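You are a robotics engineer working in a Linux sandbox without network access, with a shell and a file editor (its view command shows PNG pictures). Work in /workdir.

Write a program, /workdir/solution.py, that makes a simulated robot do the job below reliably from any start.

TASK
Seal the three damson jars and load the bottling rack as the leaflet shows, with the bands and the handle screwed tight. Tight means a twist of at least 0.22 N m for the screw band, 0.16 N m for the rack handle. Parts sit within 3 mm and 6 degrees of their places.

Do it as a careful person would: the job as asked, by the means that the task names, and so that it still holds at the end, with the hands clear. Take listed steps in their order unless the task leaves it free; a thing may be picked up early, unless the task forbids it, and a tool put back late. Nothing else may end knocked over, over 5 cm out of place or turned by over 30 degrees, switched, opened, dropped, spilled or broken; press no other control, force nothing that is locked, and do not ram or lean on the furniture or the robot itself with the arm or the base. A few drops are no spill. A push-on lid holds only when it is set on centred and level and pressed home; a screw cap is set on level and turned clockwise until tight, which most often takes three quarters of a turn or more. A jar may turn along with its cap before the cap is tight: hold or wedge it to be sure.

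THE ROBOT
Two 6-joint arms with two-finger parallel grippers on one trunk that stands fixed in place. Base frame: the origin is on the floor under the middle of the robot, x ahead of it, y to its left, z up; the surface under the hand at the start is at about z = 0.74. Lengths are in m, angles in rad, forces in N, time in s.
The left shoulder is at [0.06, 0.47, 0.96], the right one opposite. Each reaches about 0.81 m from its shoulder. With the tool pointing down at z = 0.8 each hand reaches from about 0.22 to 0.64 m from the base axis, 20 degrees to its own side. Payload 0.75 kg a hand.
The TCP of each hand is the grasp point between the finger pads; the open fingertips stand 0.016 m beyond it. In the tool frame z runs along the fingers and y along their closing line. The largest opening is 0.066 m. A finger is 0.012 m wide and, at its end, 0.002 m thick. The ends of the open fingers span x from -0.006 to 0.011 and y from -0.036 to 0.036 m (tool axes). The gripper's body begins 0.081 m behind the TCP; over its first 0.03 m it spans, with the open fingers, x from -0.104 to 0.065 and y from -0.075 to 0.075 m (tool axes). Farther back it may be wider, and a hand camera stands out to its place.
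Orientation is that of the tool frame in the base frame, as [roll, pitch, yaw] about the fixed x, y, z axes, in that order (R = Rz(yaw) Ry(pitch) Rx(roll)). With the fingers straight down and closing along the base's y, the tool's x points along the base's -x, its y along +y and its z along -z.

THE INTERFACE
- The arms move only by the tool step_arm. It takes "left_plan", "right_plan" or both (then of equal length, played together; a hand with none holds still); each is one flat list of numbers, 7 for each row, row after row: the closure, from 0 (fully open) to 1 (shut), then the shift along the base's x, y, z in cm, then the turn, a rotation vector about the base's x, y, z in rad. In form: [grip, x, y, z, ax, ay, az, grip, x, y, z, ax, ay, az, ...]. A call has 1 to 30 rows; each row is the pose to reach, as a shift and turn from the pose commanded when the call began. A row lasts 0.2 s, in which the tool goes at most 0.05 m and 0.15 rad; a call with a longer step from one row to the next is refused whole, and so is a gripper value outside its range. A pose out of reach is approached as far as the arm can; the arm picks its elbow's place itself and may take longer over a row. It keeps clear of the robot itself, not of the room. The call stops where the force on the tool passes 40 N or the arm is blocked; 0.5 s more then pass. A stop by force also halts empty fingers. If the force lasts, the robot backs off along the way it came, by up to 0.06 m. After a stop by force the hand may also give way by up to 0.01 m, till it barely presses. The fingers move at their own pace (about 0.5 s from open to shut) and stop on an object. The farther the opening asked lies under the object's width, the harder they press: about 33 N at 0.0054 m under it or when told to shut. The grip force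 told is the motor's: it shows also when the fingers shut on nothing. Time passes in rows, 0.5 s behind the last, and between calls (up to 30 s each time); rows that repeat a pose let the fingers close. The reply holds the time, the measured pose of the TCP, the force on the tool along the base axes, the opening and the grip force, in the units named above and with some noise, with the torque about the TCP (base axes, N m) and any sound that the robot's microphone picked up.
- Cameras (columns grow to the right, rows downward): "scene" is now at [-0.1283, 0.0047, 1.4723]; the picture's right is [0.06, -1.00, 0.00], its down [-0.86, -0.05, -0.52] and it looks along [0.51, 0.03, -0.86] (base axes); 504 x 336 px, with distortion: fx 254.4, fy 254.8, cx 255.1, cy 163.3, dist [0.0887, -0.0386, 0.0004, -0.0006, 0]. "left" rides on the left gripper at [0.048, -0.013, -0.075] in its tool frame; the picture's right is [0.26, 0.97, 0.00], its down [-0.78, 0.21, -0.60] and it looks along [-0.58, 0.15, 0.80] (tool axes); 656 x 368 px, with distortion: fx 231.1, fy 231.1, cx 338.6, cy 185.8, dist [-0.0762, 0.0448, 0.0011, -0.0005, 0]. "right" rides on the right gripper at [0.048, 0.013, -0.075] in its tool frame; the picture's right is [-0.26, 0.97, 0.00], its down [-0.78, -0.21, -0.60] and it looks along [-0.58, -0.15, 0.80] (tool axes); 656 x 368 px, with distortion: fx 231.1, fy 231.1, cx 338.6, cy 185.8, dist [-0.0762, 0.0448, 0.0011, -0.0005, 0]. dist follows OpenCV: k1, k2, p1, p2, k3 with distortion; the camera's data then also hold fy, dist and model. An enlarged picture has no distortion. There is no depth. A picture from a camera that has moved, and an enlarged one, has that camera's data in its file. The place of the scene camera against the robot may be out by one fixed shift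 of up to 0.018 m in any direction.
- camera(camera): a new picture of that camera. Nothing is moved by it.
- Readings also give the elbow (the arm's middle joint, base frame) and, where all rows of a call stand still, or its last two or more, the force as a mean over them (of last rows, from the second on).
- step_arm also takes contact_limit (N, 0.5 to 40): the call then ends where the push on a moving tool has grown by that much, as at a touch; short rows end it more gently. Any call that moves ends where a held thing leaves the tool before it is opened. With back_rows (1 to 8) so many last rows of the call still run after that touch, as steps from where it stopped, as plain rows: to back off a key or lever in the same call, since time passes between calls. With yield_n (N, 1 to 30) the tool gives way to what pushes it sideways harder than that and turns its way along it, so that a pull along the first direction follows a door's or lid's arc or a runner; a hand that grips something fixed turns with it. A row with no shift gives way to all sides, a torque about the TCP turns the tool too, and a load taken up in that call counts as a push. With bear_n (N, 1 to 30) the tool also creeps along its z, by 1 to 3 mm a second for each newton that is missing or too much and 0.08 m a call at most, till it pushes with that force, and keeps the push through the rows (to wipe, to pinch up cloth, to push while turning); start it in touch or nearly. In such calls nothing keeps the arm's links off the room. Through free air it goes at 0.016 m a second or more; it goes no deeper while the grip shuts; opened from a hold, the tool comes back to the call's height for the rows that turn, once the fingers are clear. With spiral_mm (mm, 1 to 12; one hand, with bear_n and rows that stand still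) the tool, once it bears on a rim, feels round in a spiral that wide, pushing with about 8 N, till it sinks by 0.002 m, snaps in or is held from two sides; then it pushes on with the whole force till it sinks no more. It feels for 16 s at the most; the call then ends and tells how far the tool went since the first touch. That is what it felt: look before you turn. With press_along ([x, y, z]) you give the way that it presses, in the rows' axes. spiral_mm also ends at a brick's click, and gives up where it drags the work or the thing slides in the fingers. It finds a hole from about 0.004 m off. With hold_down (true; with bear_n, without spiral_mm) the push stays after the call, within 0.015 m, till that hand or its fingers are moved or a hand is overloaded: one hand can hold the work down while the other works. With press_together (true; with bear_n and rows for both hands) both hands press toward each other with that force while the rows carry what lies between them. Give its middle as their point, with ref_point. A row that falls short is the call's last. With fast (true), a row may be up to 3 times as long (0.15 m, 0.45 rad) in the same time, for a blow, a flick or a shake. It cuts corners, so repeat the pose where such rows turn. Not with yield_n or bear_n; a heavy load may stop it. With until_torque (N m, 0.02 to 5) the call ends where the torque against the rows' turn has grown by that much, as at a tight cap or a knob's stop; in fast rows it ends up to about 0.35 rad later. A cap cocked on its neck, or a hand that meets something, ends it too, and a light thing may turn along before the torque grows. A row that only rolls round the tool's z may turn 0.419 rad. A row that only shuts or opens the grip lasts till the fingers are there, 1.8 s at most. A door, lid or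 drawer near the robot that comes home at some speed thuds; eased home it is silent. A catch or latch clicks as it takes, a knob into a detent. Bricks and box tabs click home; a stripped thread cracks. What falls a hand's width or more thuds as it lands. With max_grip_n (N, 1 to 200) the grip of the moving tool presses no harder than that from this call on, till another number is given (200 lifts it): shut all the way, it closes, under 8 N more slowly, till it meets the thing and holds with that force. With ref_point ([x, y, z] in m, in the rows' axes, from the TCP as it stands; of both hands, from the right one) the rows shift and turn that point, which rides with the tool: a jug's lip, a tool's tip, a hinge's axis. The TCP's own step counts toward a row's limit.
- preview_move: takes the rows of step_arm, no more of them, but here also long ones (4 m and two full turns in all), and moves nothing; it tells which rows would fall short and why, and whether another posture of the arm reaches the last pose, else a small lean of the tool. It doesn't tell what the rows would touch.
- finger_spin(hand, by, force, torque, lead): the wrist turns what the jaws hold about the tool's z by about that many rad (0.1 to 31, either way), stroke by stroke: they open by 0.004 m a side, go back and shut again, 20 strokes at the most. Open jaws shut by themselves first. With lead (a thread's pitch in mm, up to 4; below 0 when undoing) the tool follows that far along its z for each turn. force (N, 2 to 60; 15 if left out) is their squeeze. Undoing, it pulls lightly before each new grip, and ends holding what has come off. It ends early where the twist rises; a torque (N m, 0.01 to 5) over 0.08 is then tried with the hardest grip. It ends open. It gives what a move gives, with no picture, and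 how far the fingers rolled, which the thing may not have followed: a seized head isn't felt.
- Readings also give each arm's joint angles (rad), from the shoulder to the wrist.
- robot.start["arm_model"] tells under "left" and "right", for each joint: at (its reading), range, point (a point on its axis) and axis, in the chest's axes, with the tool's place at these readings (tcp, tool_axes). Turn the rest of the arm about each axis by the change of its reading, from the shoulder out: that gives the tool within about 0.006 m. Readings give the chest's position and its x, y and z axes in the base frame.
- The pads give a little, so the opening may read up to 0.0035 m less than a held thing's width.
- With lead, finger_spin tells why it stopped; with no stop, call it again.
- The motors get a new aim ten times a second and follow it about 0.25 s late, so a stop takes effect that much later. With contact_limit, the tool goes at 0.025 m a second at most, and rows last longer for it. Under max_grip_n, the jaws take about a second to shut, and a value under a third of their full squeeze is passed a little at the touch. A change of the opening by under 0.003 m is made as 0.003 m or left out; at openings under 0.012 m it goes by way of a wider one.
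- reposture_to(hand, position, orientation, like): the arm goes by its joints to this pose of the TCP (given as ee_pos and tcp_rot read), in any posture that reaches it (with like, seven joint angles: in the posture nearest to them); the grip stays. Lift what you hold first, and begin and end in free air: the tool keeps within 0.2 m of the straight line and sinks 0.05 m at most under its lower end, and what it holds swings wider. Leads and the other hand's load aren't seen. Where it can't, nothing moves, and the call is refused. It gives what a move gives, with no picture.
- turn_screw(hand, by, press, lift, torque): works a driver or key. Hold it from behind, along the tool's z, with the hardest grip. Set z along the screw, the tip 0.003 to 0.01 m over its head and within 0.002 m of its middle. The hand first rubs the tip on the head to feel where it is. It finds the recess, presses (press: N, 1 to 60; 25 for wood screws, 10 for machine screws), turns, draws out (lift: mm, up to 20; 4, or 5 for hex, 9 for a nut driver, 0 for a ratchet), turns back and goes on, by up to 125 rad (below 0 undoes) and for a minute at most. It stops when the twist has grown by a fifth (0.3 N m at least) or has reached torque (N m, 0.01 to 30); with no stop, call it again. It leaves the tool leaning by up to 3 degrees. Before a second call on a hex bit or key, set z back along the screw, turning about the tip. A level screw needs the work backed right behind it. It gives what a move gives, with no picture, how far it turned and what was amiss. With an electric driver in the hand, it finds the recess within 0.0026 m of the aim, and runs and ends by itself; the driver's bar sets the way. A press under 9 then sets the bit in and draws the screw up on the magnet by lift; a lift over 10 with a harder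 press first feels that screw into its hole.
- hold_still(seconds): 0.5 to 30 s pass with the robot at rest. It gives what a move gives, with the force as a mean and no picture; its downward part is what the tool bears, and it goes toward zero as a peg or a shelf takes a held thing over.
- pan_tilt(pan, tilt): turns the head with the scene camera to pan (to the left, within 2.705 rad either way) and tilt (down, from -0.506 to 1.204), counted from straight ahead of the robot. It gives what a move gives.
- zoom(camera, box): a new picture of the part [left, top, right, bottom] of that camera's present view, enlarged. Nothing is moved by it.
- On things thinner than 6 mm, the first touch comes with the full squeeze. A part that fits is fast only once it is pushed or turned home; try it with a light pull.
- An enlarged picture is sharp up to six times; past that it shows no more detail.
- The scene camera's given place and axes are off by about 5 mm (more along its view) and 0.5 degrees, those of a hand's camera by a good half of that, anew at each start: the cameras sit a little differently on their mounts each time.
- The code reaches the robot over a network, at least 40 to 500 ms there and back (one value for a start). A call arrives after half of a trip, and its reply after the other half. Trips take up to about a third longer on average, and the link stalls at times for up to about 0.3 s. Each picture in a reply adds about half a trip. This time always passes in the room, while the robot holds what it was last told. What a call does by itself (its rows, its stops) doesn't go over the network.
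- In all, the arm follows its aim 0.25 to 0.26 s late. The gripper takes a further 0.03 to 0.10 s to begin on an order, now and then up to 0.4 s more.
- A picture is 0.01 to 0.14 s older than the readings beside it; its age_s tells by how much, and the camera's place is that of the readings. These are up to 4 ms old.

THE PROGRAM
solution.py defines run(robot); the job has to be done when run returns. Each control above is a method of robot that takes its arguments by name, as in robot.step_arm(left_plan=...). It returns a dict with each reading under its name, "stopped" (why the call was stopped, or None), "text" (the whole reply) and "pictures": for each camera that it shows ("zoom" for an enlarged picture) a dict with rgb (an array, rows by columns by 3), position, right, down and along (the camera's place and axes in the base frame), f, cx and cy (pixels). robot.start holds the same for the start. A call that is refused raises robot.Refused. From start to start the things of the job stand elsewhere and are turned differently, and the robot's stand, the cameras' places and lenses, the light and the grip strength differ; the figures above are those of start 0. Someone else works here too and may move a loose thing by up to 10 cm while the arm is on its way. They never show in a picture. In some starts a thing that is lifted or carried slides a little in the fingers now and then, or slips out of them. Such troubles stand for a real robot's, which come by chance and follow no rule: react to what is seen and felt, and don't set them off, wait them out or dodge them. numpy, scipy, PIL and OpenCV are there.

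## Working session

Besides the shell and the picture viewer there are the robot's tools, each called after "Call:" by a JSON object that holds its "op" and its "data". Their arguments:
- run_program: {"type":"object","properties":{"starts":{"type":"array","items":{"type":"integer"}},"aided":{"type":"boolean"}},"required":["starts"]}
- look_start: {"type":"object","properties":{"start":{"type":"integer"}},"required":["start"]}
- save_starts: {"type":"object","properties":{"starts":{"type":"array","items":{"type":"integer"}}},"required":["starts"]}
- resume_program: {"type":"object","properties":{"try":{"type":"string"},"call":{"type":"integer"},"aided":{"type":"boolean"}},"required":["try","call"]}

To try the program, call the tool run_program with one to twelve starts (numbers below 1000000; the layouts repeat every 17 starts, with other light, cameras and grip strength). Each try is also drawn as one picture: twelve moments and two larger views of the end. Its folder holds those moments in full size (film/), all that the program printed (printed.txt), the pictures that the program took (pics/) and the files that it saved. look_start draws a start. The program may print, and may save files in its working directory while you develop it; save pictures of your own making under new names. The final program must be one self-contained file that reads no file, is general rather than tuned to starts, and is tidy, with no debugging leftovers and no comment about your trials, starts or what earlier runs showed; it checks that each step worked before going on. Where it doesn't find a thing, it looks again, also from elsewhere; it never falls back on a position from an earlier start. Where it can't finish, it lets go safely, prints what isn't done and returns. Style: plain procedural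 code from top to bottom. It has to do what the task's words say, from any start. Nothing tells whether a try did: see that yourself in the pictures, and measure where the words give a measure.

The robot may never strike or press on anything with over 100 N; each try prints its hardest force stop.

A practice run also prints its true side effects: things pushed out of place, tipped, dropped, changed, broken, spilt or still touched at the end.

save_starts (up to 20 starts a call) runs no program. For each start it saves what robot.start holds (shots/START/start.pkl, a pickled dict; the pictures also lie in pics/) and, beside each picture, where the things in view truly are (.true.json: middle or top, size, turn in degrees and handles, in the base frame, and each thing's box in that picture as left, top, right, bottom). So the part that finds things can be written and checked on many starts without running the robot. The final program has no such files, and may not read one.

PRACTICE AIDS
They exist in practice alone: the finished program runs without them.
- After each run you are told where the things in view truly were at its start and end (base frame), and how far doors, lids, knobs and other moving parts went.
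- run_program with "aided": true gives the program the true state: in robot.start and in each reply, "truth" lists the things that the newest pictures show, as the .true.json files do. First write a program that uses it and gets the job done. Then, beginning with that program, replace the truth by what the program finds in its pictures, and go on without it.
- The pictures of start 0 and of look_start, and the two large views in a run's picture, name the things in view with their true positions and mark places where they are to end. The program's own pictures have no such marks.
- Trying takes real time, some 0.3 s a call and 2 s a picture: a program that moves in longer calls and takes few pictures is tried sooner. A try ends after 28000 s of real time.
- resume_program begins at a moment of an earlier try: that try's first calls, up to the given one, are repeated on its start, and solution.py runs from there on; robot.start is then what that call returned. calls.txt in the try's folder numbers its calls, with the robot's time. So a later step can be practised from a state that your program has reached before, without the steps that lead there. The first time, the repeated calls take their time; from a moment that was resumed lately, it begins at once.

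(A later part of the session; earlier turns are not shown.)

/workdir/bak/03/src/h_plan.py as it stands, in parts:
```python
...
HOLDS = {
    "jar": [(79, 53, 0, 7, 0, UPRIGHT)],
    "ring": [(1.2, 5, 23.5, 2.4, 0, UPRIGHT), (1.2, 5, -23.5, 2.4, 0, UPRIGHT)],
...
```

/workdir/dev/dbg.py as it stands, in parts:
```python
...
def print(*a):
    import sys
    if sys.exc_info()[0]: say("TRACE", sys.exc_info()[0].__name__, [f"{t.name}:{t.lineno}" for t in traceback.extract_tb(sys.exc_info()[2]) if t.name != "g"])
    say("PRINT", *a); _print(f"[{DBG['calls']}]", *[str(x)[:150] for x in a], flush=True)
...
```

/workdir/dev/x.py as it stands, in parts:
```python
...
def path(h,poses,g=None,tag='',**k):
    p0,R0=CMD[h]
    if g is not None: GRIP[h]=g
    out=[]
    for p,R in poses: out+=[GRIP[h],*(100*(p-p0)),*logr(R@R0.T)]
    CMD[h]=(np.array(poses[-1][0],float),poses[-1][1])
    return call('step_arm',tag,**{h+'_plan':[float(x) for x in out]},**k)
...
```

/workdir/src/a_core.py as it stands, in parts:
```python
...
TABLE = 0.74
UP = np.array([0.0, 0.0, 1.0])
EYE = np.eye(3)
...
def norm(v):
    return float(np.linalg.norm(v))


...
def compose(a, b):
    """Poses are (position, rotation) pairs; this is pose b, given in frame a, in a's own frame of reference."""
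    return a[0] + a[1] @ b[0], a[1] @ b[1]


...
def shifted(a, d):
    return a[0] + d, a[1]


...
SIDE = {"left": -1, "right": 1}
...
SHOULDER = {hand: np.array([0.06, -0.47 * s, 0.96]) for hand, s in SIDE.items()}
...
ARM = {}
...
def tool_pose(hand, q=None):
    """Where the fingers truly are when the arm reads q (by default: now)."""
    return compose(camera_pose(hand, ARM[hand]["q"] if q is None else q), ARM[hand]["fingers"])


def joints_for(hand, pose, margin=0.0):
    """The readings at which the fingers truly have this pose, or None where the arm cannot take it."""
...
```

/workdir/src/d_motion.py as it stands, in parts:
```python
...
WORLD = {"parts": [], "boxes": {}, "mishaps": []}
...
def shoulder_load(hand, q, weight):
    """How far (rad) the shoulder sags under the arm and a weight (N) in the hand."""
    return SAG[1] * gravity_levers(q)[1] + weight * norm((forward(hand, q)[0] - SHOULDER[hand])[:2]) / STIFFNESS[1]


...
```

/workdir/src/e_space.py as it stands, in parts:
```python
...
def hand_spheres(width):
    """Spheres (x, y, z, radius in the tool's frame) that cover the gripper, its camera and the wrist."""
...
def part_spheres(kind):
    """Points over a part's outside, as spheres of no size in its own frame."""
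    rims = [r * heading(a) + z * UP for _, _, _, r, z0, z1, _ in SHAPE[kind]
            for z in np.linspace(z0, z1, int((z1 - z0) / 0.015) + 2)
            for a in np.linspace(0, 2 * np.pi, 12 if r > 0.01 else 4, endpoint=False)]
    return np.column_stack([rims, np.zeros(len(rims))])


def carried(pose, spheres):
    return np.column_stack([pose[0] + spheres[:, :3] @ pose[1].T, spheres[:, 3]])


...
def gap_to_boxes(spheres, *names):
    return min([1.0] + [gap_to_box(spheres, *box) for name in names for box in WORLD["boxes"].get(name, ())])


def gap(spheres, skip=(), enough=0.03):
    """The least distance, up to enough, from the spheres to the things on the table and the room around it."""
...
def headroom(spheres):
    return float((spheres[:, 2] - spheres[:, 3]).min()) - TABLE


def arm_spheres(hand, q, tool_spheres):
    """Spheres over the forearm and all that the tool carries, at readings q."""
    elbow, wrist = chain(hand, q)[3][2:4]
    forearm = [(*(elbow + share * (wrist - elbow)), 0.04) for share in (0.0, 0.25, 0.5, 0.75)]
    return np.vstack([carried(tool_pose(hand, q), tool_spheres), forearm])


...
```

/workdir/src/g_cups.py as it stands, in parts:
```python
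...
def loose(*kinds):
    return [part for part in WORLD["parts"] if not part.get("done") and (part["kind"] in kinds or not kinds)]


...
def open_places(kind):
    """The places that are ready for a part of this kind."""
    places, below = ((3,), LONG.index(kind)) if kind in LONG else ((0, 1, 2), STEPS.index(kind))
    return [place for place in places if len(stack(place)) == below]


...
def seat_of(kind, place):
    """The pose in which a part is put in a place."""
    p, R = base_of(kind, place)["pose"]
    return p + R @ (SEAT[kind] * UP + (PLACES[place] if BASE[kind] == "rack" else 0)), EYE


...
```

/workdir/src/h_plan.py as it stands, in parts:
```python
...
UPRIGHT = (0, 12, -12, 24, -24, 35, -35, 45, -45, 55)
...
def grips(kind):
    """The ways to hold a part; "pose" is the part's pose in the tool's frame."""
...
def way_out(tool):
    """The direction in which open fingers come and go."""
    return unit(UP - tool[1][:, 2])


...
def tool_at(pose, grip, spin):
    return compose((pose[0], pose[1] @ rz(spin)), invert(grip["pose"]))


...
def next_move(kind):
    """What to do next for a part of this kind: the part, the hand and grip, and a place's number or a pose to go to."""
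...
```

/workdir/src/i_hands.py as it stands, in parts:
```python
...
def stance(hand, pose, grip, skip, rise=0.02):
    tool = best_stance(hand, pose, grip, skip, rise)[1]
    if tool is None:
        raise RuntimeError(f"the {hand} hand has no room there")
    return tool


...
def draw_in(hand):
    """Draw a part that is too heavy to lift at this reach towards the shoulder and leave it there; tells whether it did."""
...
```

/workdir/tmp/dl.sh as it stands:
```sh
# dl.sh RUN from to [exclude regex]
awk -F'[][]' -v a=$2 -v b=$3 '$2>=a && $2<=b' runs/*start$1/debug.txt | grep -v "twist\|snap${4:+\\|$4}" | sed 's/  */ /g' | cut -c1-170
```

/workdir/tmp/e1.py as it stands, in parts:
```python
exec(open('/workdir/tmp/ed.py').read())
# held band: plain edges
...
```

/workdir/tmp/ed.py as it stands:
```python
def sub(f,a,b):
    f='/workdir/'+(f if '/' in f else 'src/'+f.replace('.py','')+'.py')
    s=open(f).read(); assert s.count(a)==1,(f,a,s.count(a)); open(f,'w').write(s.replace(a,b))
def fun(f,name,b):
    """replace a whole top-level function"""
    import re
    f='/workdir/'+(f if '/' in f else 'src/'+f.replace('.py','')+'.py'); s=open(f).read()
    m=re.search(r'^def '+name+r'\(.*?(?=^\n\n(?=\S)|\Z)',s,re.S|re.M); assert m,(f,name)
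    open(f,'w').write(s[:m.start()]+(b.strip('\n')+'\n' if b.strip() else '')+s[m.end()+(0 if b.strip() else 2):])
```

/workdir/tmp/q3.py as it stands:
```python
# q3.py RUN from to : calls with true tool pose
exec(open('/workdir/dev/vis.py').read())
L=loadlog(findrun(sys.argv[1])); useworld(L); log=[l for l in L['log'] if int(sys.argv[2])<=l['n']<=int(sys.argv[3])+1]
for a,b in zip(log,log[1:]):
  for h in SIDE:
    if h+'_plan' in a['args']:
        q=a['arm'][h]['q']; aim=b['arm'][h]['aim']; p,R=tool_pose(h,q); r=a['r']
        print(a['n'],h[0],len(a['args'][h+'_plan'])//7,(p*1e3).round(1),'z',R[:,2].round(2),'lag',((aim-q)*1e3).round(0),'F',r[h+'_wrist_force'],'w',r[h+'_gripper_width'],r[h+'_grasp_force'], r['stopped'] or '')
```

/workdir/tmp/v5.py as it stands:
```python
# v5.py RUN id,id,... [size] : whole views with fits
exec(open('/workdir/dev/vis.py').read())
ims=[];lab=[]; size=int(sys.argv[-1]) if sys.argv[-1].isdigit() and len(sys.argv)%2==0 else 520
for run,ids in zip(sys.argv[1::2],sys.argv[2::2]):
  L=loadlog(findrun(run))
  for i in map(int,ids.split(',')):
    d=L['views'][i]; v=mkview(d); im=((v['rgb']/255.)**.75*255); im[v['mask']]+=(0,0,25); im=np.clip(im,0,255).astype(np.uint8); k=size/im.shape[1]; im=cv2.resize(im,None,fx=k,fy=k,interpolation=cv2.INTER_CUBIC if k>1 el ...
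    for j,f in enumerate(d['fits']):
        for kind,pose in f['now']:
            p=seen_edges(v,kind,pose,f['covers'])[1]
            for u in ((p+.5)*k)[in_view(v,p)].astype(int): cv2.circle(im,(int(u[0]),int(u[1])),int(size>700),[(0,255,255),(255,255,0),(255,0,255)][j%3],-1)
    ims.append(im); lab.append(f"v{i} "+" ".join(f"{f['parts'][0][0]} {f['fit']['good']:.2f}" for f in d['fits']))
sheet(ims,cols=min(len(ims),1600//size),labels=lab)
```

```bash
cd /workdir && cat > tmp/r7.py <<'E'
exec(open('/workdir/dev/vis.py').read())
import time
b=open('runs/038_start138/snap_179.pkl','rb').read()
for xy in [(0.67,-0.014),(0.68,0),(0.69,0.0),(0.70,0.0),(0.66,0.02),(0.64,0.0)]:
    a,w,_=pickle.loads(b); ARM.update(a); WORLD.clear(); WORLD.update(w,mishaps=[])
    j=loose('jar')[0]; j['pose']=(np.r_[xy,TABLE],EYE); print(xy,[round(norm((j['pose'][0]-SHOULDER[h])[:2]),3) for h in SIDE], 'leaflet',round(gap_to_boxes(carried(j['pose'],part_spheres('jar')),'leaflet'),3))
    for n in range(5):
        if not open_places('jar'): break
        try: part,(hand,g),goal=next_move('jar')
        except RuntimeError as e: print('  ',e); break
        G=grips(part['kind'])[g]; tool=stance(hand,part['pose'],G,[part]); arm=ARM[hand]
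        arm.update(q=joints_for(hand,tool),held=part,weight=2.7,width=0.053); part.update(hand=hand,grip=G['pose'],hold=G)
        def drive(hand,path,**k): print('     way',len(path),path[0],path[-1],round(shoulder_load(hand,path[-1],2.7)*1e3,1)); ARM[hand]['q']=path[-1]
        def release(hand): part['pose']=shifted(compose(tool_pose(hand),part['grip']),-0.004*UP)
        print('  ',part['kind'],hand,round(np.degrees(G['lean'])),part['pose'][0],arm['q'],round(1e3*shoulder_load(hand,arm['q'],2.7),1),'->',goal if isinstance(goal,int) else goal[0])
        if not draw_in(hand):
            if isinstance(goal,int): part.update(pose=seat_of('jar',goal),place=goal,done=True)
            else: part['pose']=goal
        part['hand']=None; arm.update(held=None,weight=0,width=0.066)
E
time python3 tmp/r7.py
```

```text
(0.67, -0.014) [0.779, 0.762] leaflet 0.007
   the jar cannot be reached
(0.68, 0) [0.778, 0.778] leaflet -0.001
   the jar cannot be reached
(0.69, 0.0) [0.786, 0.786] leaflet -0.006
   the jar cannot be reached
(0.7, 0.0) [0.794, 0.794] leaflet -0.006
   the jar cannot be reached
(0.66, 0.02) [0.75, 0.775] leaflet 0.018
   jar left 55 [0.66 0.02 0.74] [ 0.6   1.14  0.74  0.44  0.35 -0.54] 39.4 -> [0.41 0.3  0.74]
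     way 59 [ 0.6   1.12  0.76  0.45  0.35 -0.55] [ 0.42  0.88  1.26  1.31  0.31 -1.53] 35.6
   jar left 35 [0.66 0.14 0.74] [ 0.51  0.96  0.92 -0.    0.66 -0.03] 37.2 -> 1
     way 41 [ 0.51  0.95  0.94 -0.    0.66 -0.03] [ 0.51  0.67  1.48  0.01  0.39 -0.04] 32.0
   jar left 24 [0.58 0.18 0.74] [ 0.51  0.75  1.27 -0.01  0.71 -0.02] 33.3 -> 1
(0.64, 0.0) [0.747, 0.747] leaflet 0.037
   jar left 55 [0.64 0.   0.74] [ 0.73  1.12  0.78 -0.54  0.35  0.62] 39.3 -> [0.41 0.3  0.74]
     way 59 [ 0.73  1.11  0.79 -0.55  0.35  0.63] [ 0.91  0.87  1.27 -1.36  0.33  1.57] 35.5
   jar right 35 [ 0.52 -0.03  0.74] [ 0.8   0.82  1.19 -0.27  0.56  0.52] 34.9 -> 1
real	0m40.081s
user	0m39.304s
sys	0m0.085s
```

```bash
cd /workdir && cat > tmp/r8.py <<'E'
exec(open('/workdir/dev/vis.py').read())
a,w,_=pickle.loads(open('runs/038_start138/snap_179.pkl','rb').read()); ARM.update(a); WORLD.update(w,mishaps=[])
j=loose('jar')[0]; print(j['pose'][0], WORLD['boxes']['leaflet'][0][0][0], np.degrees(np.arctan2(*WORLD['boxes']['leaflet'][1][0][1][1::-1,0])))
for hand in SIDE:
  for G in grips('jar'):
    if abs(G['lean'])<0.9: continue
    for spin in np.arange(72)*np.pi/36:
        tool=tool_at(j['pose'],G,spin); q=joints_for(hand,tool,0.02)
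        if q is None: continue
        around=arm_spheres(hand,q,hand_spheres(G['opening'])); solid=around[around[:,3]>0]
        out=joints_for(hand, shifted(tool, 0.035 * way_out(tool)), 0.02); up=joints_for(hand, shifted(tool, 0.02 * UP), 0.02)
        print(hand,round(np.degrees(G['lean'])),round(np.degrees(spin)),q,np.round([1e3*gap(around,[j]),1e3*gap(solid,[j]),1e3*headroom(solid)]),out is not None,up is not None)
E
time python3 tmp/r8.py
```

```text
[ 0.67 -0.01  0.74] [0.78 0.06 0.87] -1.0
real	0m0.569s
user	0m0.616s
sys	0m0.056s
```

```bash
cd /workdir && python3 - <<'E'
import glob,re,numpy as np
S=np.array([[60,470],[60,-470]])
for f in sorted(glob.glob('runs/03[568]_*/debug.txt')):
    T=open(f).read().split('\n'); P=[l for l in T if ' PLAN ' in l]
    if not P: continue
    J=[np.array(eval(re.search(r'\[\d+, -?\d+, \d+\]',l).group()))[:2] for l in P if 'PLAN jar' in l]
    s=int(f.split('start')[1].split('/')[0])
    ev=[l for l in T if 'not where it was' in l and 'PRINT' in l][:2]
    print(s,s%17,P[0].split()[2],[(j.tolist(),int(np.linalg.norm(S-j,axis=1).min())) for j in J[:5]],[e.split()[0]+e.split()[5] for e in ev])
E
```

```text
102 0 jar [([456, 205], 476), ([542, -91], 613), ([299, 226], 341)] []
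103 1 jar [([623, -44], 706), ([403, 181], 448), ([495, 232], 495), ([350, -142], 437)] ['[108]rack', '[258]jar']
106 4 jar [([545, 277], 521), ([513, 436], 454), ([245, 395], 199)] ['[358]jar', '[714]jar']
111 9 jar [([443, 330], 407), ([355, 175], 417), ([557, 199], 566), ([444, 324], 410)] ['[278]jar', '[329]lid']
113 11 jar [([561, 173], 582), ([600, 187], 609), ([595, 182], 607), ([444, 435], 385), ([278, 553], 233)] ['[113]jar', '[146]jar']
117 15 jar [([520, 406], 464), ([369, 296], 354), ([235, 416], 183)] ['[298]jar']
118 16 jar [([524, 276], 502), ([371, 289], 359), ([223, 387], 182)] []
121 2 jar [([613, 0], 725), ([404, 320], 375)] ['[166]jar']
124 5 jar [([546, 58], 637), ([324, 295], 316), ([452, 514], 394)] []
125 6 jar [([561, 92], 627), ([576, -3], 695), ([461, 198], 484), ([371, 219], 399)] ['[100]jar']
129 10 jar [([514, 166], 546), ([277, 456], 217), ([261, 305], 260)] []
132 13 jar [([492, 367], 444), ([452, 171], 493), ([404, 288], 389), ([481, 239], 480)] ['[159]jar']
133 14 jar [([629, 324], 587), ([303, 314], 288), ([454, 235], 458)] ['[986]band']
134 15 jar [([520, 406], 464), ([236, 416], 184), ([371, 296], 356)] []
135 16 jar [([522, 274], 501), ([222, 385], 182), ([370, 287], 359)] []
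137 1 jar [([397, 179], 445), ([401, 182], 446), ([499, 233], 498), ([529, 158], 563), ([617, -44], 701)] ['[102]jar', '[195]jar']
138 2 jar [([613, 3], 723), ([404, 321], 374), ([423, 501], 364)] ['[103]jar']
139 3 thermometer [([621, 271], 595), ([540, 559], 488), ([425, 261], 420)] ['[211]jar']
140 4 jar [([550, 282], 524), ([516, 433], 457), ([512, 437], 453), ([247, 392], 202)] ['[167]jar']
143 7 jar [([622, 223], 613), ([484, 440], 425), ([455, 568], 406)] []
144 8 jar [([640, 61], 709), ([645, 148], 667), ([584, 117], 631), ([372, 211], 405), ([581, 207], 583)] []
148 12 jar [([427, 357], 384), ([241, 258], 278), ([232, 107], 401), ([233, 105], 403), ([533, -171], 559)] ['[158]jar']
150 14 jar [([616, 321], 575), ([302, 312], 289), ([454, 234], 459)] []
```

```bash
cd /workdir && cp bak/07/src/h_plan.py src/h_plan.py && python3 - <<'E'
exec(open('/workdir/tmp/ed.py').read())
sub('h_plan', '''    "jar": [(79, 53, 0, 7, 0, UPRIGHT)],''', '''    "jar": [(79, 53, 0, 7, 0, UPRIGHT), (75, 53, 0, -2, 4, (55,)), (72, 53, 0, -11, 8, (56,))],''')
E
time python3 tmp/r7.py; python3 tmp/r8.py
```

```text
(0.67, -0.014) [0.779, 0.762] leaflet 0.007
   jar right 55 [ 0.67 -0.01  0.74] [ 0.66  1.16  0.68 -0.32  0.36  0.43] 39.8 -> [ 0.41 -0.28  0.74]
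     way 20 [ 0.67  1.15  0.7  -0.32  0.36  0.44] [ 0.72  1.03  0.93 -0.61  0.28  0.77] 38.3
   jar right -45 [ 0.63 -0.    0.74] [ 0.71  1.14  0.67 -0.21  0.56 -2.78] 39.3 -> 1
     way 46 [ 0.71  1.12  0.69 -0.21  0.56 -2.78] [ 0.82  0.82  1.29 -0.64  0.33 -2.26] 34.8
   jar left 35 [ 0.54 -0.01  0.74] [ 0.79  0.95  0.95 -0.02  0.64  0.01] 37.0 -> 1
     way 16 [ 0.79  0.94  0.96 -0.02  0.65  0.  ] [ 0.74  0.86  1.1   0.03  0.57 -0.07] 35.7
   jar left 35 [0.54 0.02 0.74] [ 0.8   0.88  1.08 -0.29  0.61  0.46] 35.9 -> 1
(0.68, 0) [0.778, 0.778] leaflet -0.001
   the jar cannot be reached
(0.69, 0.0) [0.786, 0.786] leaflet -0.006
   the jar cannot be reached
(0.7, 0.0) [0.794, 0.794] leaflet -0.006
   the jar cannot be reached
(0.66, 0.02) [0.75, 0.775] leaflet 0.018
   jar left 55 [0.66 0.02 0.74] [ 0.6   1.14  0.74  0.44  0.35 -0.54] 39.4 -> [0.41 0.3  0.74]
     way 59 [ 0.6   1.12  0.76  0.45  0.35 -0.55] [ 0.42  0.88  1.26  1.31  0.31 -1.53] 35.6
   jar left 35 [0.66 0.14 0.74] [ 0.51  0.96  0.92 -0.    0.66 -0.03] 37.2 -> 1
     way 41 [ 0.51  0.95  0.94 -0.    0.66 -0.03] [ 0.51  0.67  1.48  0.01  0.39 -0.04] 32.0
   jar left 24 [0.58 0.18 0.74] [ 0.51  0.75  1.27 -0.01  0.71 -0.02] 33.3 -> 1
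(0.64, 0.0) [0.747, 0.747] leaflet 0.037
   jar left 55 [0.64 0.   0.74] [ 0.73  1.12  0.78 -0.54  0.35  0.62] 39.3 -> [0.41 0.3  0.74]
     way 59 [ 0.73  1.11  0.79 -0.55  0.35  0.63] [ 0.91  0.87  1.27 -1.36  0.33  1.57] 35.5
   jar right 35 [ 0.52 -0.03  0.74] [ 0.8   0.82  1.19 -0.27  0.56  0.52] 34.9 -> 1
[ 0.67 -0.01  0.74] [0.78 0.06 0.87] -1.0
right 55 35 [0.63 1.18 0.63 0.   0.4  0.08] [30. 30. 77.] True True
right 55 40 [ 0.61  1.18  0.63  0.23  0.41 -0.2 ] [30. 30. 77.] True True
right 56 20 [ 0.71  1.18  0.62 -0.58  0.51  0.81] [30. 30. 79.] True True
right 56 25 [ 0.69  1.15  0.7  -0.47  0.42  0.65] [30. 30. 78.] True True
right 56 30 [ 0.66  1.13  0.74 -0.28  0.35  0.41] [30. 30. 78.] True True
right 56 35 [ 0.63  1.12  0.76 -0.01  0.32  0.1 ] [30. 30. 78.] False True
right 56 40 [ 0.61  1.12  0.75  0.28  0.33 -0.24] [30. 30. 78.] True True
right 56 45 [ 0.58  1.14  0.72  0.52  0.38 -0.53] [30. 30. 77.] True True
right 56 50 [ 0.55  1.16  0.67  0.67  0.46 -0.73] [30. 30. 77.] True True
real	0m51.447s
user	0m50.901s
sys	0m0.028s
```

```bash
cd /workdir && sh tmp/dl.sh 137 98 330 "rack good\|good 0.[6-9].* n [0-9]\{2,3\} motion.*7[45][0-9]\.[0-9]\]\|settled\|over" | cut -c1-150 | head -70
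```

```text
[98] inspect v19 thermometer True [0.57, 0.55, 0.58, 0.5, 0.56] thermometer [372, -372, 753] tilt 78 err [-0.4, 0.9, 1.3] t78
[98] surveyed, missing {}
[98] searched, missing {}
[98] PLAN jar [397, 179, 786] tilt 0 err [-6.2, -2.1, -0.0] t0 left lean 35 w 0.053 -> 2
[102] fit v21 jar good 0.36 n 687 motion [ 7.7 6.4 -5.1 -19. -3.3 -0. ] at [404.6 185.4 780.8]
[102] TRACE RuntimeError ['load:2344', 'make_move:2314', 'take:1862', 'grasp:1841', 'reach_round:1830']
[102] PRINT Trying again: the jar is not where it was.
[103] SURVEY True
[120] fit v22 jar good 0.48 n 245 motion [-0.2 0. -0. 10.6 5.6 0. ] at [493.7 231.5 786. ]
[120] fit v22 jar good 0.47 n 200 motion [ 0.1 -0.1 -0.1 -1.9 -1.7 0. ] at [609.5 -42.8 785.9]
[120] cand v22 jar 0.41@[389, 175, 786]
[124] inspect v23 jar True [0.47, 0.47] jar [401, 182, 789] tilt 1 err [-1.8, 0.5, 3.3] t0
[124] surveyed, missing {}
[124] searched, missing {}
[124] PLAN jar [401, 182, 789] tilt 1 err [-1.8, 0.5, 3.3] t0 left lean -35 w 0.053 -> 2
[127] fit v25 jar good 0.56 n 520 motion [ 0.5 0.4 -2.5 6.8 7.8 0. ] at [401.8 182.1 786.8]
[129] fit v26 jar good 0.54 n 518 motion [ 0. 0.1 0.2 3.4 -1. -0.1] at [401.8 182.2 787. ]
[134] gripped jar [402, 182, 787] tilt 2 err [-1.3, 0.1, 1.0] t0 width 0.0519 force 32.9 off [0.1 1.1 0.5] moved [ 0.3 -0.1 0.3]
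[134] load 29.0
[137] fit v27 jar good 0.46 n 377 motion [ -0.3 0.6 -0.3 25.4 -10.3 0.2] at [446.9 -3.6 896.3]
[139] fit v28 jar good 0.45 n 317 motion [-0.1 0.4 0.2 10.5 0.3 0. ] at [447.4 -1.4 831.8]
[155] fit v29 jar good 0.46 n 570 motion [ 1.2 -1.5 -0.8 -8.2 -1.7 -0. ] at [508.8 -23. 790.5]
[155] SITS True jar [ 1.3 -1.9 -0.7] tilt 0.5 jar:[511, -27, 790] y-112 t0 
[155] TRACE RuntimeError ['load:2344', 'make_move:2317', 'put_in:2153', 'accept:2518']
[155] PRINT Trying again: DRILL jar.
[156] SURVEY True
[174] fit v30 band good 0.52 n 73 motion [-0. -0.2 -0. 8.5 -4. -0. ] at [600.5 247.1 751.8]
[174] cand v30 jar 0.47@[609, -43, 786] 0.46@[494, 231, 786] 0.37@[647, -44, 786] 0.34@[578, -39, 786]
[179] inspect v31 jar True [0.4, 0.41] jar [619, -42, 787] tilt 10 err [2.8, 1.6, 0.9] t0
[186] inspect v33 jar True [0.47, 0.47] jar [499, 233, 789] tilt 1 err [-2.9, 0.9, 3.3] t0
[186] surveyed, missing {'jar': 1}
[186] SHOWS False jar 0 v 30
[186] SHOWS False jar 1 v 30
[186] SHOWS True jar 2 v 30
[189] fit v35 jar good 0.52 n 731 motion [ 0.2 -2. 1.2 2. 0.8 0. ] at [508.7 -22.6 791.3]
[189] SITS True jar [ 0.1 -1.9 1.2] tilt 0.1 jar:[511, -27, 790] y-112 t0 
[189] searched, missing {}
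[189] PLAN jar [499, 233, 789] tilt 1 err [-2.9, 0.9, 3.3] t0 left lean 12 w 0.053 -> 0
[193] fit v36 jar good 0.46 n 613 motion [ 1. 0.1 -1.8 6.6 1.4 -0.1] at [500.2 233.1 787.5]
[195] fit v37 jar good 0.06 n 633 motion [-0.3 -3.2 -0.7 0.8 -0.8 -0. ] at [499.9 229.9 786.8]
[195] TRACE RuntimeError ['load:2344', 'make_move:2314', 'take:1862', 'grasp:1841', 'reach_round:1830']
[195] PRINT Trying again: the jar is not where it was.
[196] SURVEY True
[213] fit v38 jar good 0.36 n 201 motion [-10.9 -0.6 -0.1 -6.6 -1. -1.1] at [608.1 -42.8 786.9]
[213] GONE jar [619, -42, 787] tilt 10 err [2.8, 1.6, 0.9] t0
[213] cand v38 jar 0.49@[609, -43, 786] 0.48@[522, 157, 786] 0.35@[578, -39, 786]
[218] inspect v39 jar True [0.41, 0.4] jar [617, -44, 787] tilt 6 err [0.6, 0.1, 1.4] t0
[224] inspect v41 jar True [0.44, 0.45] jar [529, 158, 789] tilt 2 err [-0.4, 1.2, 2.9] t0
[224] surveyed, missing {}
[224] searched, missing {}
[224] PLAN jar [529, 158, 789] tilt 2 err [-0.4, 1.2, 2.9] t0 left lean 24 w 0.053 -> 0
[227] fit v43 jar good 0.44 n 668 motion [ 0.3 -0. -1.7 -9.7 29.7 -0. ] at [529. 158.3 787.2]
[229] fit v44 jar good 0.42 n 696 motion [-0.6 0.1 0.6 5.2 5.5 0. ] at [528.4 158.4 787.8]
[233] gripped jar [528, 158, 788] tilt 0 err [-0.7, 1.3, 1.8] t0 width 0.0516 force 33.0 off [-0.3 -0.5 0.9] moved [-0.5 0.4 -0.4]
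[233] load 31.4
[236] fit v45 jar good 0.38 n 529 motion [ 0.5 0.3 -0.7 4.6 10. -0. ] at [353.8 22.9 891.1]
[238] fit v46 jar good 0.39 n 536 motion [-0.1 -0.1 0.1 -0.9 -0.5 0. ] at [374.4 2.4 832.8]
[247] fit v47 jar good 0.34 n 630 motion [-0.6 -1. 0.6 -1.5 3. -0. ] at [412.9 42. 791.3]
[247] TRACE RuntimeError ['load:2344', 'make_move:2317', 'put_in:2153', 'accept:2514', 'accept:2127', 'sits:2097']
[247] PRINT Trying again: the jar is not seen in its place.
[248] SURVEY True
[265] fit v48 jar good 0.45 n 180 motion [-3.5 3. -0. -9.5 2.1 -0.8] at [613.2 -40.8 787.4]
[265] cand v48 jar 0.41@[410, 41, 786]
[265] surveyed, missing {'jar': 1}
[265] SHOWS True jar 0 v 48
[267] fit v49 jar good 0.44 n 682 motion [-0.7 -1. 0.7 -0.9 3.5 0. ] at [413.1 41.6 791. ]
[267] SITS True jar [-0.9 -1. 0.7] tilt 0.2 jar:[415, 37, 790] y-145 t0 
[267] searched, missing {}
[267] PLAN jar [617, -44, 787] tilt 6 err [0.6, 0.1, 1.4] t0 right lean 35 w 0.053 -> 1
[271] fit v50 jar good 0.45 n 674 motion [ 0.1 0.4 -1. -14.3 41.4 0.6] at [616.8 -43.3 786.4]
```

```bash
cd /workdir && sh tmp/dl.sh 148 195 440 "rack good" | cut -c1-130 | awk 'NR<40 || /PLAN|PRINT|SITS|gripped/' | head -70; sh tmp/dl.sh 148 595 625 | cut -c1-150 | tail -12
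```

```text
[196] fit v37 jar good 0.38 n 327 motion [-1. -0.2 -1. -0.8 5.7 0. ] at [ 244.3 -110. 893.5]
[198] fit v38 jar good 0.42 n 279 motion [-1.5 -0.4 -0.6 -7.7 22.6 0.3] at [ 246.5 -108.7 828.5]
[223] settled 4.9 [-2.8 -0.5 0.6]
[223] over [-1.1 0.9 27.6]
[224] over [-5.1 -0.4 21.8]
[225] over [-6.8 0.1 22. ]
[228] fit v39 jar good 0.44 n 293 motion [-0.6 -0.2 0.2 -8. 18.9 0.1] at [ 248.7 -112.5 830.1]
[248] settled 1.3 [-0.4 0.7 0.1]
[248] over [ 1.4 2.2 27.1]
[249] over [-1.2 1.7 22.8]
[250] over [-3.1 1.7 23.1]
[253] fit v40 jar good 0.45 n 291 motion [-0.3 -0.2 0.1 -6.3 8.6 0. ] at [ 247.1 -111.9 829.7]
[263] settled 0.9 [0.1 0.6 0.7]
[263] over [ 4. 2. 27.7]
[264] over [ 1.8 1.9 23.9]
[265] over [ 0.1 2.7 23.9]
[268] fit v41 jar good 0.44 n 298 motion [-0.1 -0. -0. -1.7 2.3 0. ] at [ 250.1 -109.5 829.5]
[273] settled 0.7 [0. 0.3 0.6]
[273] over [ 1.8 3.9 27.6]
[274] over [-1.5 2.4 23.7]
[275] over [-1.9 4.1 23.8]
[278] fit v42 jar good 0.46 n 297 motion [0. 0. 0. 0.4 0.7 0. ] at [ 249.2 -111. 831.1]
[287] settled 0.8 [0.1 0.5 0.2]
[287] over [-0.3 2. 27.2]
[288] over [-2.7 0.2 22.8]
[289] over [-3.4 1.2 22.8]
[292] fit v43 jar good 0.45 n 300 motion [-0. -0. -0. -1.4 0.9 0. ] at [ 251.1 -111.4 830.6]
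[317] settled 2.4 [-0.6 1.5 0.4]
[317] over [ 1.2 0.8 27.4]
[318] over [-1.9 0.5 22.4]
[319] over [-2. 0.4 22.4]
[322] fit v44 jar good 0.46 n 300 motion [ 0. -0. -0. -1. 0.4 0. ] at [ 249.6 -110.9 831. ]
[331] settled 0.9 [0.2 0.6 0.6]
[331] over [ 6. 2.1 27.6]
[332] over [ 2.9 1. 23.2]
[333] over [ 2. 0.8 23.3]
[336] fit v45 jar good 0.46 n 300 motion [ 0. -0. -0. 0.2 -0.5 -0. ] at [ 249.5 -113.8 830.3]
[342] settled 1.1 [0.1 0.8 0.6]
[342] over [ 4.6 5.1 27.6]
[432] PRINT Trying again: the jar does not go into its place.
[609] settled 1.0 [-0.1 0. -1.2]
[613] fit v83 rack good 0.80 n 341 motion [-0. -0.1 -0.4 4.3 -1.2 1.3] at [342.5 -74.6 756.6]
[613] fit v83 ring good 0.71 n 199 motion [ 0.6 0.3 1.2 -17.2 -21.6 -0.1] at [409.3 -75.9 830. ]
[613] fit v83 ring good 0.70 n 198 motion [ -0.3 -0.1 -1. -17.5 -58. 0.5] at [409.3 -75.9 830. ]
[613] SITS True ring [0.6 0.3 1.2] tilt 1.6 ring:[408, -79, 829] y-73 t0 jar:[407, -79, 790] y-94 t0
[613] PLAN lid [236, -515, 745] tilt 0 err [1.4, -2.9, -0.4] t0 right lean 12 w 0.052 -> 2
[618] fit v84 lid good 0.92 n 183 motion [ 0.3 1.7 -0.9 1.9 -10.6 0. ] at [ 236.5 -513.5 743.7]
[620] fit v85 lid good 0.91 n 284 motion [ 0.3 0.1 0.5 -6.1 5.3 -0. ] at [ 236.8 -513.4 744.2]
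[622] REPLY right hand out of reach, approached as far as the arm can row 3 (row 3: the arm would meet the robot's body; short by 0.006 m and 0.017 ra
[622] TRACE RuntimeError ['load:2344', 'make_move:2314', 'take:1862', 'grasp:1841', 'reach_round:1832', 'close_in:1813', 'glide:620', 'drive:585', 'se
[622] PRINT Trying again: the right arm was stopped: out of reach.
[624] SURVEY True
```

```bash
cd /workdir && sh tmp/dl.sh 148 150 232 | cut -c1-150 | grep -v "fit v2[0-9] \|fit v3[0-2] " | head -40; sh tmp/dl.sh 148 342 500 | grep "settled\|PLAN\|gripped\|SITS\|PRINT\|rack" | cut -c1-150|head -40; python3 tmp/q3.py 038_start148 198 226
```

```text
[153] SITS True jar [ 0.3 -1.7 0.3] tilt 0.2 jar:[309, -21, 790] y149 t0 
[153] PLAN jar [232, 107, 786] tilt 0 err [0.1, 0.6, 0.0] t0 right lean 35 w 0.053 -> 1
[158] TRACE RuntimeError ['load:2344', 'make_move:2314', 'take:1862', 'grasp:1841', 'reach_round:1830']
[158] PRINT Trying again: the jar is not where it was.
[159] SURVEY True
[177] cand v32 jar 0.69@[232, 107, 786]
[181] inspect v33 jar True [0.33, 0.33] jar [233, 105, 789] tilt 8 err [1.2, -1.4, 3.1] t0
[181] surveyed, missing {}
[181] searched, missing {}
[181] PLAN jar [233, 105, 789] tilt 8 err [1.2, -1.4, 3.1] t0 right lean -35 w 0.053 -> 1
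[185] fit v35 jar good 0.51 n 462 motion [ 3.4 -3.3 -3.4 -22. 9.1 -3.2] at [236.4 102. 785.7]
[187] fit v36 jar good 0.45 n 530 motion [-0.9 -0.8 0.1 25.1 -5. 3.3] at [235.5 101.3 785.7]
[193] gripped jar [235, 101, 786] tilt 8 err [4.6, -5.5, -0.3] t0 width 0.0522 force 32.9 off [-0.1 1.3 0.1] moved [-0.3 -0.2 1.2]
[193] load 34.9
[196] fit v37 jar good 0.38 n 327 motion [-1. -0.2 -1. -0.8 5.7 0. ] at [ 244.3 -110. 893.5]
[196] fit v37 rack good 0.84 n 157 motion [ 1.4 -1.8 -0.4 -4.2 1.2 -5.6] at [344.8 -75.7 756.6]
[198] fit v38 jar good 0.42 n 279 motion [-1.5 -0.4 -0.6 -7.7 22.6 0.3] at [ 246.5 -108.7 828.5]
[198] fit v38 rack good 0.82 n 186 motion [ 0.2 0.4 -0.4 -4.1 -0.3 -0.8] at [345. -75.4 756.6]
[223] settled 4.9 [-2.8 -0.5 0.6]
[223] over [-1.1 0.9 27.6]
[224] over [-5.1 -0.4 21.8]
[225] over [-6.8 0.1 22. ]
[228] fit v39 jar good 0.44 n 293 motion [-0.6 -0.2 0.2 -8. 18.9 0.1] at [ 248.7 -112.5 830.1]
[228] fit v39 rack good 0.81 n 182 motion [-0.6 0.1 -0.4 -1.8 1.1 1.6] at [344.4 -75.4 756.6]
[342] settled 1.1 [0.1 0.8 0.6]
[347] fit v46 rack good 0.87 n 191 motion [ 0. -0.1 -0.6 1.6 1.9 1.4] at [344.5 -75.1 756.4]
[353] settled 0.9 [0.5 0. 0.9]
[358] fit v47 rack good 0.81 n 192 motion [-0.1 -0.4 0.2 -1.3 0.8 -8.1] at [344.4 -75.4 757.2]
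[363] settled 0.9 [0.1 0.6 0.3]
[368] fit v48 rack good 0.81 n 185 motion [-0.2 0.1 -0.3 -2. 3. 3.6] at [344.2 -75.3 756.7]
[379] settled 1.0 [-0.1 0.5 0.3]
[384] fit v49 rack good 0.84 n 189 motion [ 0.2 0.2 -0.7 0.3 2.3 2.8] at [344.4 -75.1 756.3]
[388] settled 0.9 [0.2 0.6 0.9]
[393] fit v50 rack good 0.85 n 194 motion [ 0.2 -0.1 -0.6 0.4 1.8 -0. ] at [344.5 -75.2 756.4]
[416] settled 0.9 [-0.3 0.4 -0.1]
[421] fit v51 rack good 0.85 n 187 motion [ 0. 0.2 -0.3 1.2 1.1 -0.2] at [344.5 -75. 756.7]
[428] settled 1.0 [0.1 0.7 0.8]
[432] PRINT Trying again: the jar does not go into its place.
[464] fit v56 rack good 0.86 n 457 motion [-1.9 -0.3 0.2 -0.1 0.3 -2.4] at [342.6 -75.2 757.2]
[464] PLAN jar [533, -171, 787] tilt 2 err [-0.3, -0.5, 0.9] t0 right lean 12 w 0.053 -> 1
[476] gripped jar [534, -170, 786] tilt 1 err [-0.2, 0.2, 0.3] t0 width 0.0511 force 32.7 off [ 0.7 -0.5 0.8] moved [0.1 0.7 0.1]
[479] fit v59 rack good 0.85 n 241 motion [-1.6 0.2 0.8 2.9 -2.4 -2.9] at [342.9 -74.7 757.8]
[481] fit v60 rack good 0.79 n 235 motion [ 0. 0.7 0.9 -2.6 -1.5 -1.3] at [343. -73.9 757.9]
[485] settled 0.7 [-0.2 -0.5 -0.3]
[491] fit v61 rack good 0.70 n 476 motion [ 0.1 -0.4 0.7 1.5 -3.7 -0.5] at [343.1 -74.4 757.7]
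[491] SITS True jar [ 0.1 1.2 -0.2] tilt 0.2 jar:[306, -134, 790] y-28 t0 
[491] PLAN ring [398, -436, 759] tilt 0 err [1.9, -1.5, 0.2] t0 right lean 0 w 0.005 -> 0
[500] gripped ring [397, -434, 759] tilt 1 err [2.6, -0.2, -0.6] t1 width 0.005 force 14.4 off [0.3 0.1 0.6] moved [-0.3 -0. 0. ]
199 r 11 [ 315.4 -131.3  861. ] z [-0.55  0.16 -0.82] lag [ -1. -34.  -3.   6.   1.  -4.] F [2.3, 0.8, -3.0] w 0.0511 29.8 
200 r 4 [ 317.1 -129.6  858.2] z [-0.54  0.17 -0.82] lag [ -1. -28.  -8.   5.   8.   6.] F [-0.2, 0.5, -3.0] w 0.0511 29.7 
201 r 4 [ 317.2 -130.8  858.2] z [-0.54  0.17 -0.82] lag [ -0. -28.  -6.   7.   4.   0.] F [-2.2, -1.2, -4.3] w 0.0511 28.6 
202 r 4 [ 317.6 -131.1  858.2] z [-0.54  0.16 -0.82] lag [ -1. -28.  -6.   9.   4.   2.] F [0.3, -0.2, -3.8] w 0.0511 30.0 
203 r 4 [ 318.3 -132.5  857.5] z [-0.55  0.17 -0.82] lag [  1. -30.  -7.   7.   2.  -1.] F [-1.9, -2.6, -3.8] w 0.0511 29.9 
204 r 4 [ 318.3 -130.6  859.5] z [-0.55  0.16 -0.82] lag [  1. -28.  -4.   5.   1.   2.] F [-2.4, -0.9, -3.5] w 0.0511 29.7 
205 r 4 [ 319.5 -132.8  858.4] z [-0.55  0.16 -0.82] lag [  2. -27.  -6.   9.   2.   0.] F [-0.9, -1.8, -3.3] w 0.0511 29.6 
206 r 4 [ 317.8 -131.5  857.8] z [-0.55  0.15 -0.82] lag [  2. -30.  -6.   5.   1.   4.] F [-0.4, -0.3, -3.2] w 0.0511 29.3 
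207 r 4 [ 318.1 -131.8  857.8] z [-0.55  0.15 -0.82] lag [  0. -27.  -6.   8.   2.  -2.] F [0.1, 0.1, -3.6] w 0.0511 29.4 
208 r 4 [ 317.4 -131.6  855.9] z [-0.54  0.16 -0.83] lag [  1. -30.  -9.   5.   7.   5.] F [2.7, 2.2, -2.9] w 0.0511 30.0 
209 r 4 [ 318.4 -132.6  856.6] z [-0.54  0.17 -0.83] lag [  1. -30.  -7.   9.   4.  -2.] F [0.8, 0.0, -3.2] w 0.0511 29.7 
210 r 4 [ 318.6 -132.5  857.6] z [-0.54  0.17 -0.82] lag [  1. -27.  -7.   6.   4.  -4.] F [1.2, 0.1, -2.4] w 0.0511 29.6 
211 r 4 [ 317.3 -131.5  857.4] z [-0.54  0.16 -0.83] lag [ -2. -28.  -8.  10.   4.   0.] F [-1.3, -1.8, -4.0] w 0.0511 29.2 
212 r 4 [ 318.6 -131.9  858.1] z [-0.54  0.16 -0.83] lag [  0. -28.  -7.   7.   5.   2.] F [-2.0, -1.5, -2.9] w 0.0511 29.6 
213 r 4 [ 318.  -132.3  856.9] z [-0.55  0.16 -0.82] lag [ -1. -31.  -5.   8.   0.   0.] F [-3.3, -3.4, -4.3] w 0.0511 29.8 
214 r 4 [ 318.3 -130.6  856.2] z [-0.53  0.18 -0.83] lag [ -1. -34.  -4.   5.   6.  -3.] F [0.5, -0.6, -3.3] w 0.0511 29.4 
215 r 4 [ 316.8 -130.7  857.3] z [-0.53  0.16 -0.83] lag [ -2. -31.  -6.   8.   3.  -1.] F [-1.8, -0.7, -3.7] w 0.0511 29.7 
216 r 4 [ 317.9 -131.3  858.1] z [-0.53  0.17 -0.83] lag [  0. -29.  -6.   6.   4.   1.] F [-0.5, -0.2, -3.2] w 0.0511 29.2 
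217 r 4 [ 317.6 -131.8  858.3] z [-0.53  0.17 -0.83] lag [ -0. -29.  -7.   7.   3.  -4.] F [0.2, -0.3, -3.8] w 0.0511 29.9 
218 r 4 [ 317.  -131.9  856.6] z [-0.54  0.17 -0.82] lag [ -1. -32.  -6.   5.   3.  -2.] F [-1.5, -3.2, -4.0] w 0.0511 29.3 
219 r 4 [ 317.9 -132.5  857.5] z [-0.54  0.17 -0.82] lag [ -1. -30.  -5.   7.   2.   0.] F [-2.9, -2.5, -3.1] w 0.0511 29.0 
220 r 4 [ 318.  -130.8  858.6] z [-0.53  0.16 -0.83] lag [ -3. -29.  -4.  10.   4.  -3.] F [1.4, 1.0, -2.6] w 0.0511 29.2 
221 r 4 [ 318.7 -131.6  858.4] z [-0.54  0.16 -0.83] lag [  1. -28.  -6.   4.   4.  -0.] F [0.0, -0.4, -3.2] w 0.0511 29.8 
222 r 4 [ 318.3 -131.7  858.7] z [-0.54  0.16 -0.82] lag [ -1. -27.  -6.   6.   4.  -2.] F [-1.6, -1.2, -4.3] w 0.0511 29.7 
223 r 4 [ 317.6 -133.3  857.6] z [-0.55  0.16 -0.82] lag [ -1. -32.  -5.   8.  -4.  -0.] F [-4.2, -2.6, -3.3] w 0.0511 29.7 
224 r 6 [ 315.3 -133.9  851.6] z [-0.57  0.16 -0.81] lag [ -1. -24.  -5.   6.   2.  -1.] F [-1.3, -0.3, -2.5] w 0.0511 29.1 
225 r 6 [ 314.4 -133.7  851.7] z [-0.58  0.16 -0.8 ] lag [  0. -23.  -5.   5.   2.   1.] F [1.8, 1.1, -1.4] w 0.0511 29.7 
226 r 6 [ 316.6 -133.1  860.3] z [-0.54  0.16 -0.83] lag [ -0. -29.  -7.   8.   7.  -2.] F [-1.8, -0.3, -3.5] w 0.0511 29.6 
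```

```bash
cd /workdir && sh tmp/dl.sh 148 154 160 | cut -c1-150; sh tmp/dl.sh 140 150 170 | cut -c1-150 | tail -6; python3 tmp/v5.py 038_start148 31,33,34,35,36,38 520
```

```text
[158] fit v31 jar good 0.33 n 685 motion [-3.6 3.6 0.9 14.4 13. 0. ] at [228.3 110.9 786.9]
[158] TRACE RuntimeError ['load:2344', 'make_move:2314', 'take:1862', 'grasp:1841', 'reach_round:1830']
[158] PRINT Trying again: the jar is not where it was.
[159] SURVEY True
[164] searched, missing {}
[164] PLAN jar [516, 433, 788] tilt 10 err [4.7, -3.5, 2.0] t0 left lean 0 w 0.053 -> 1
[167] fit v38 jar good 0.35 n 576 motion [ -5.7 2.1 3.8 -13.6 6.3 -2.6] at [510.4 435. 791.7]
[167] TRACE RuntimeError ['load:2344', 'make_move:2314', 'take:1862', 'grasp:1841', 'reach_round:1830']
[167] PRINT Trying again: the jar is not where it was.
[168] SURVEY True
```

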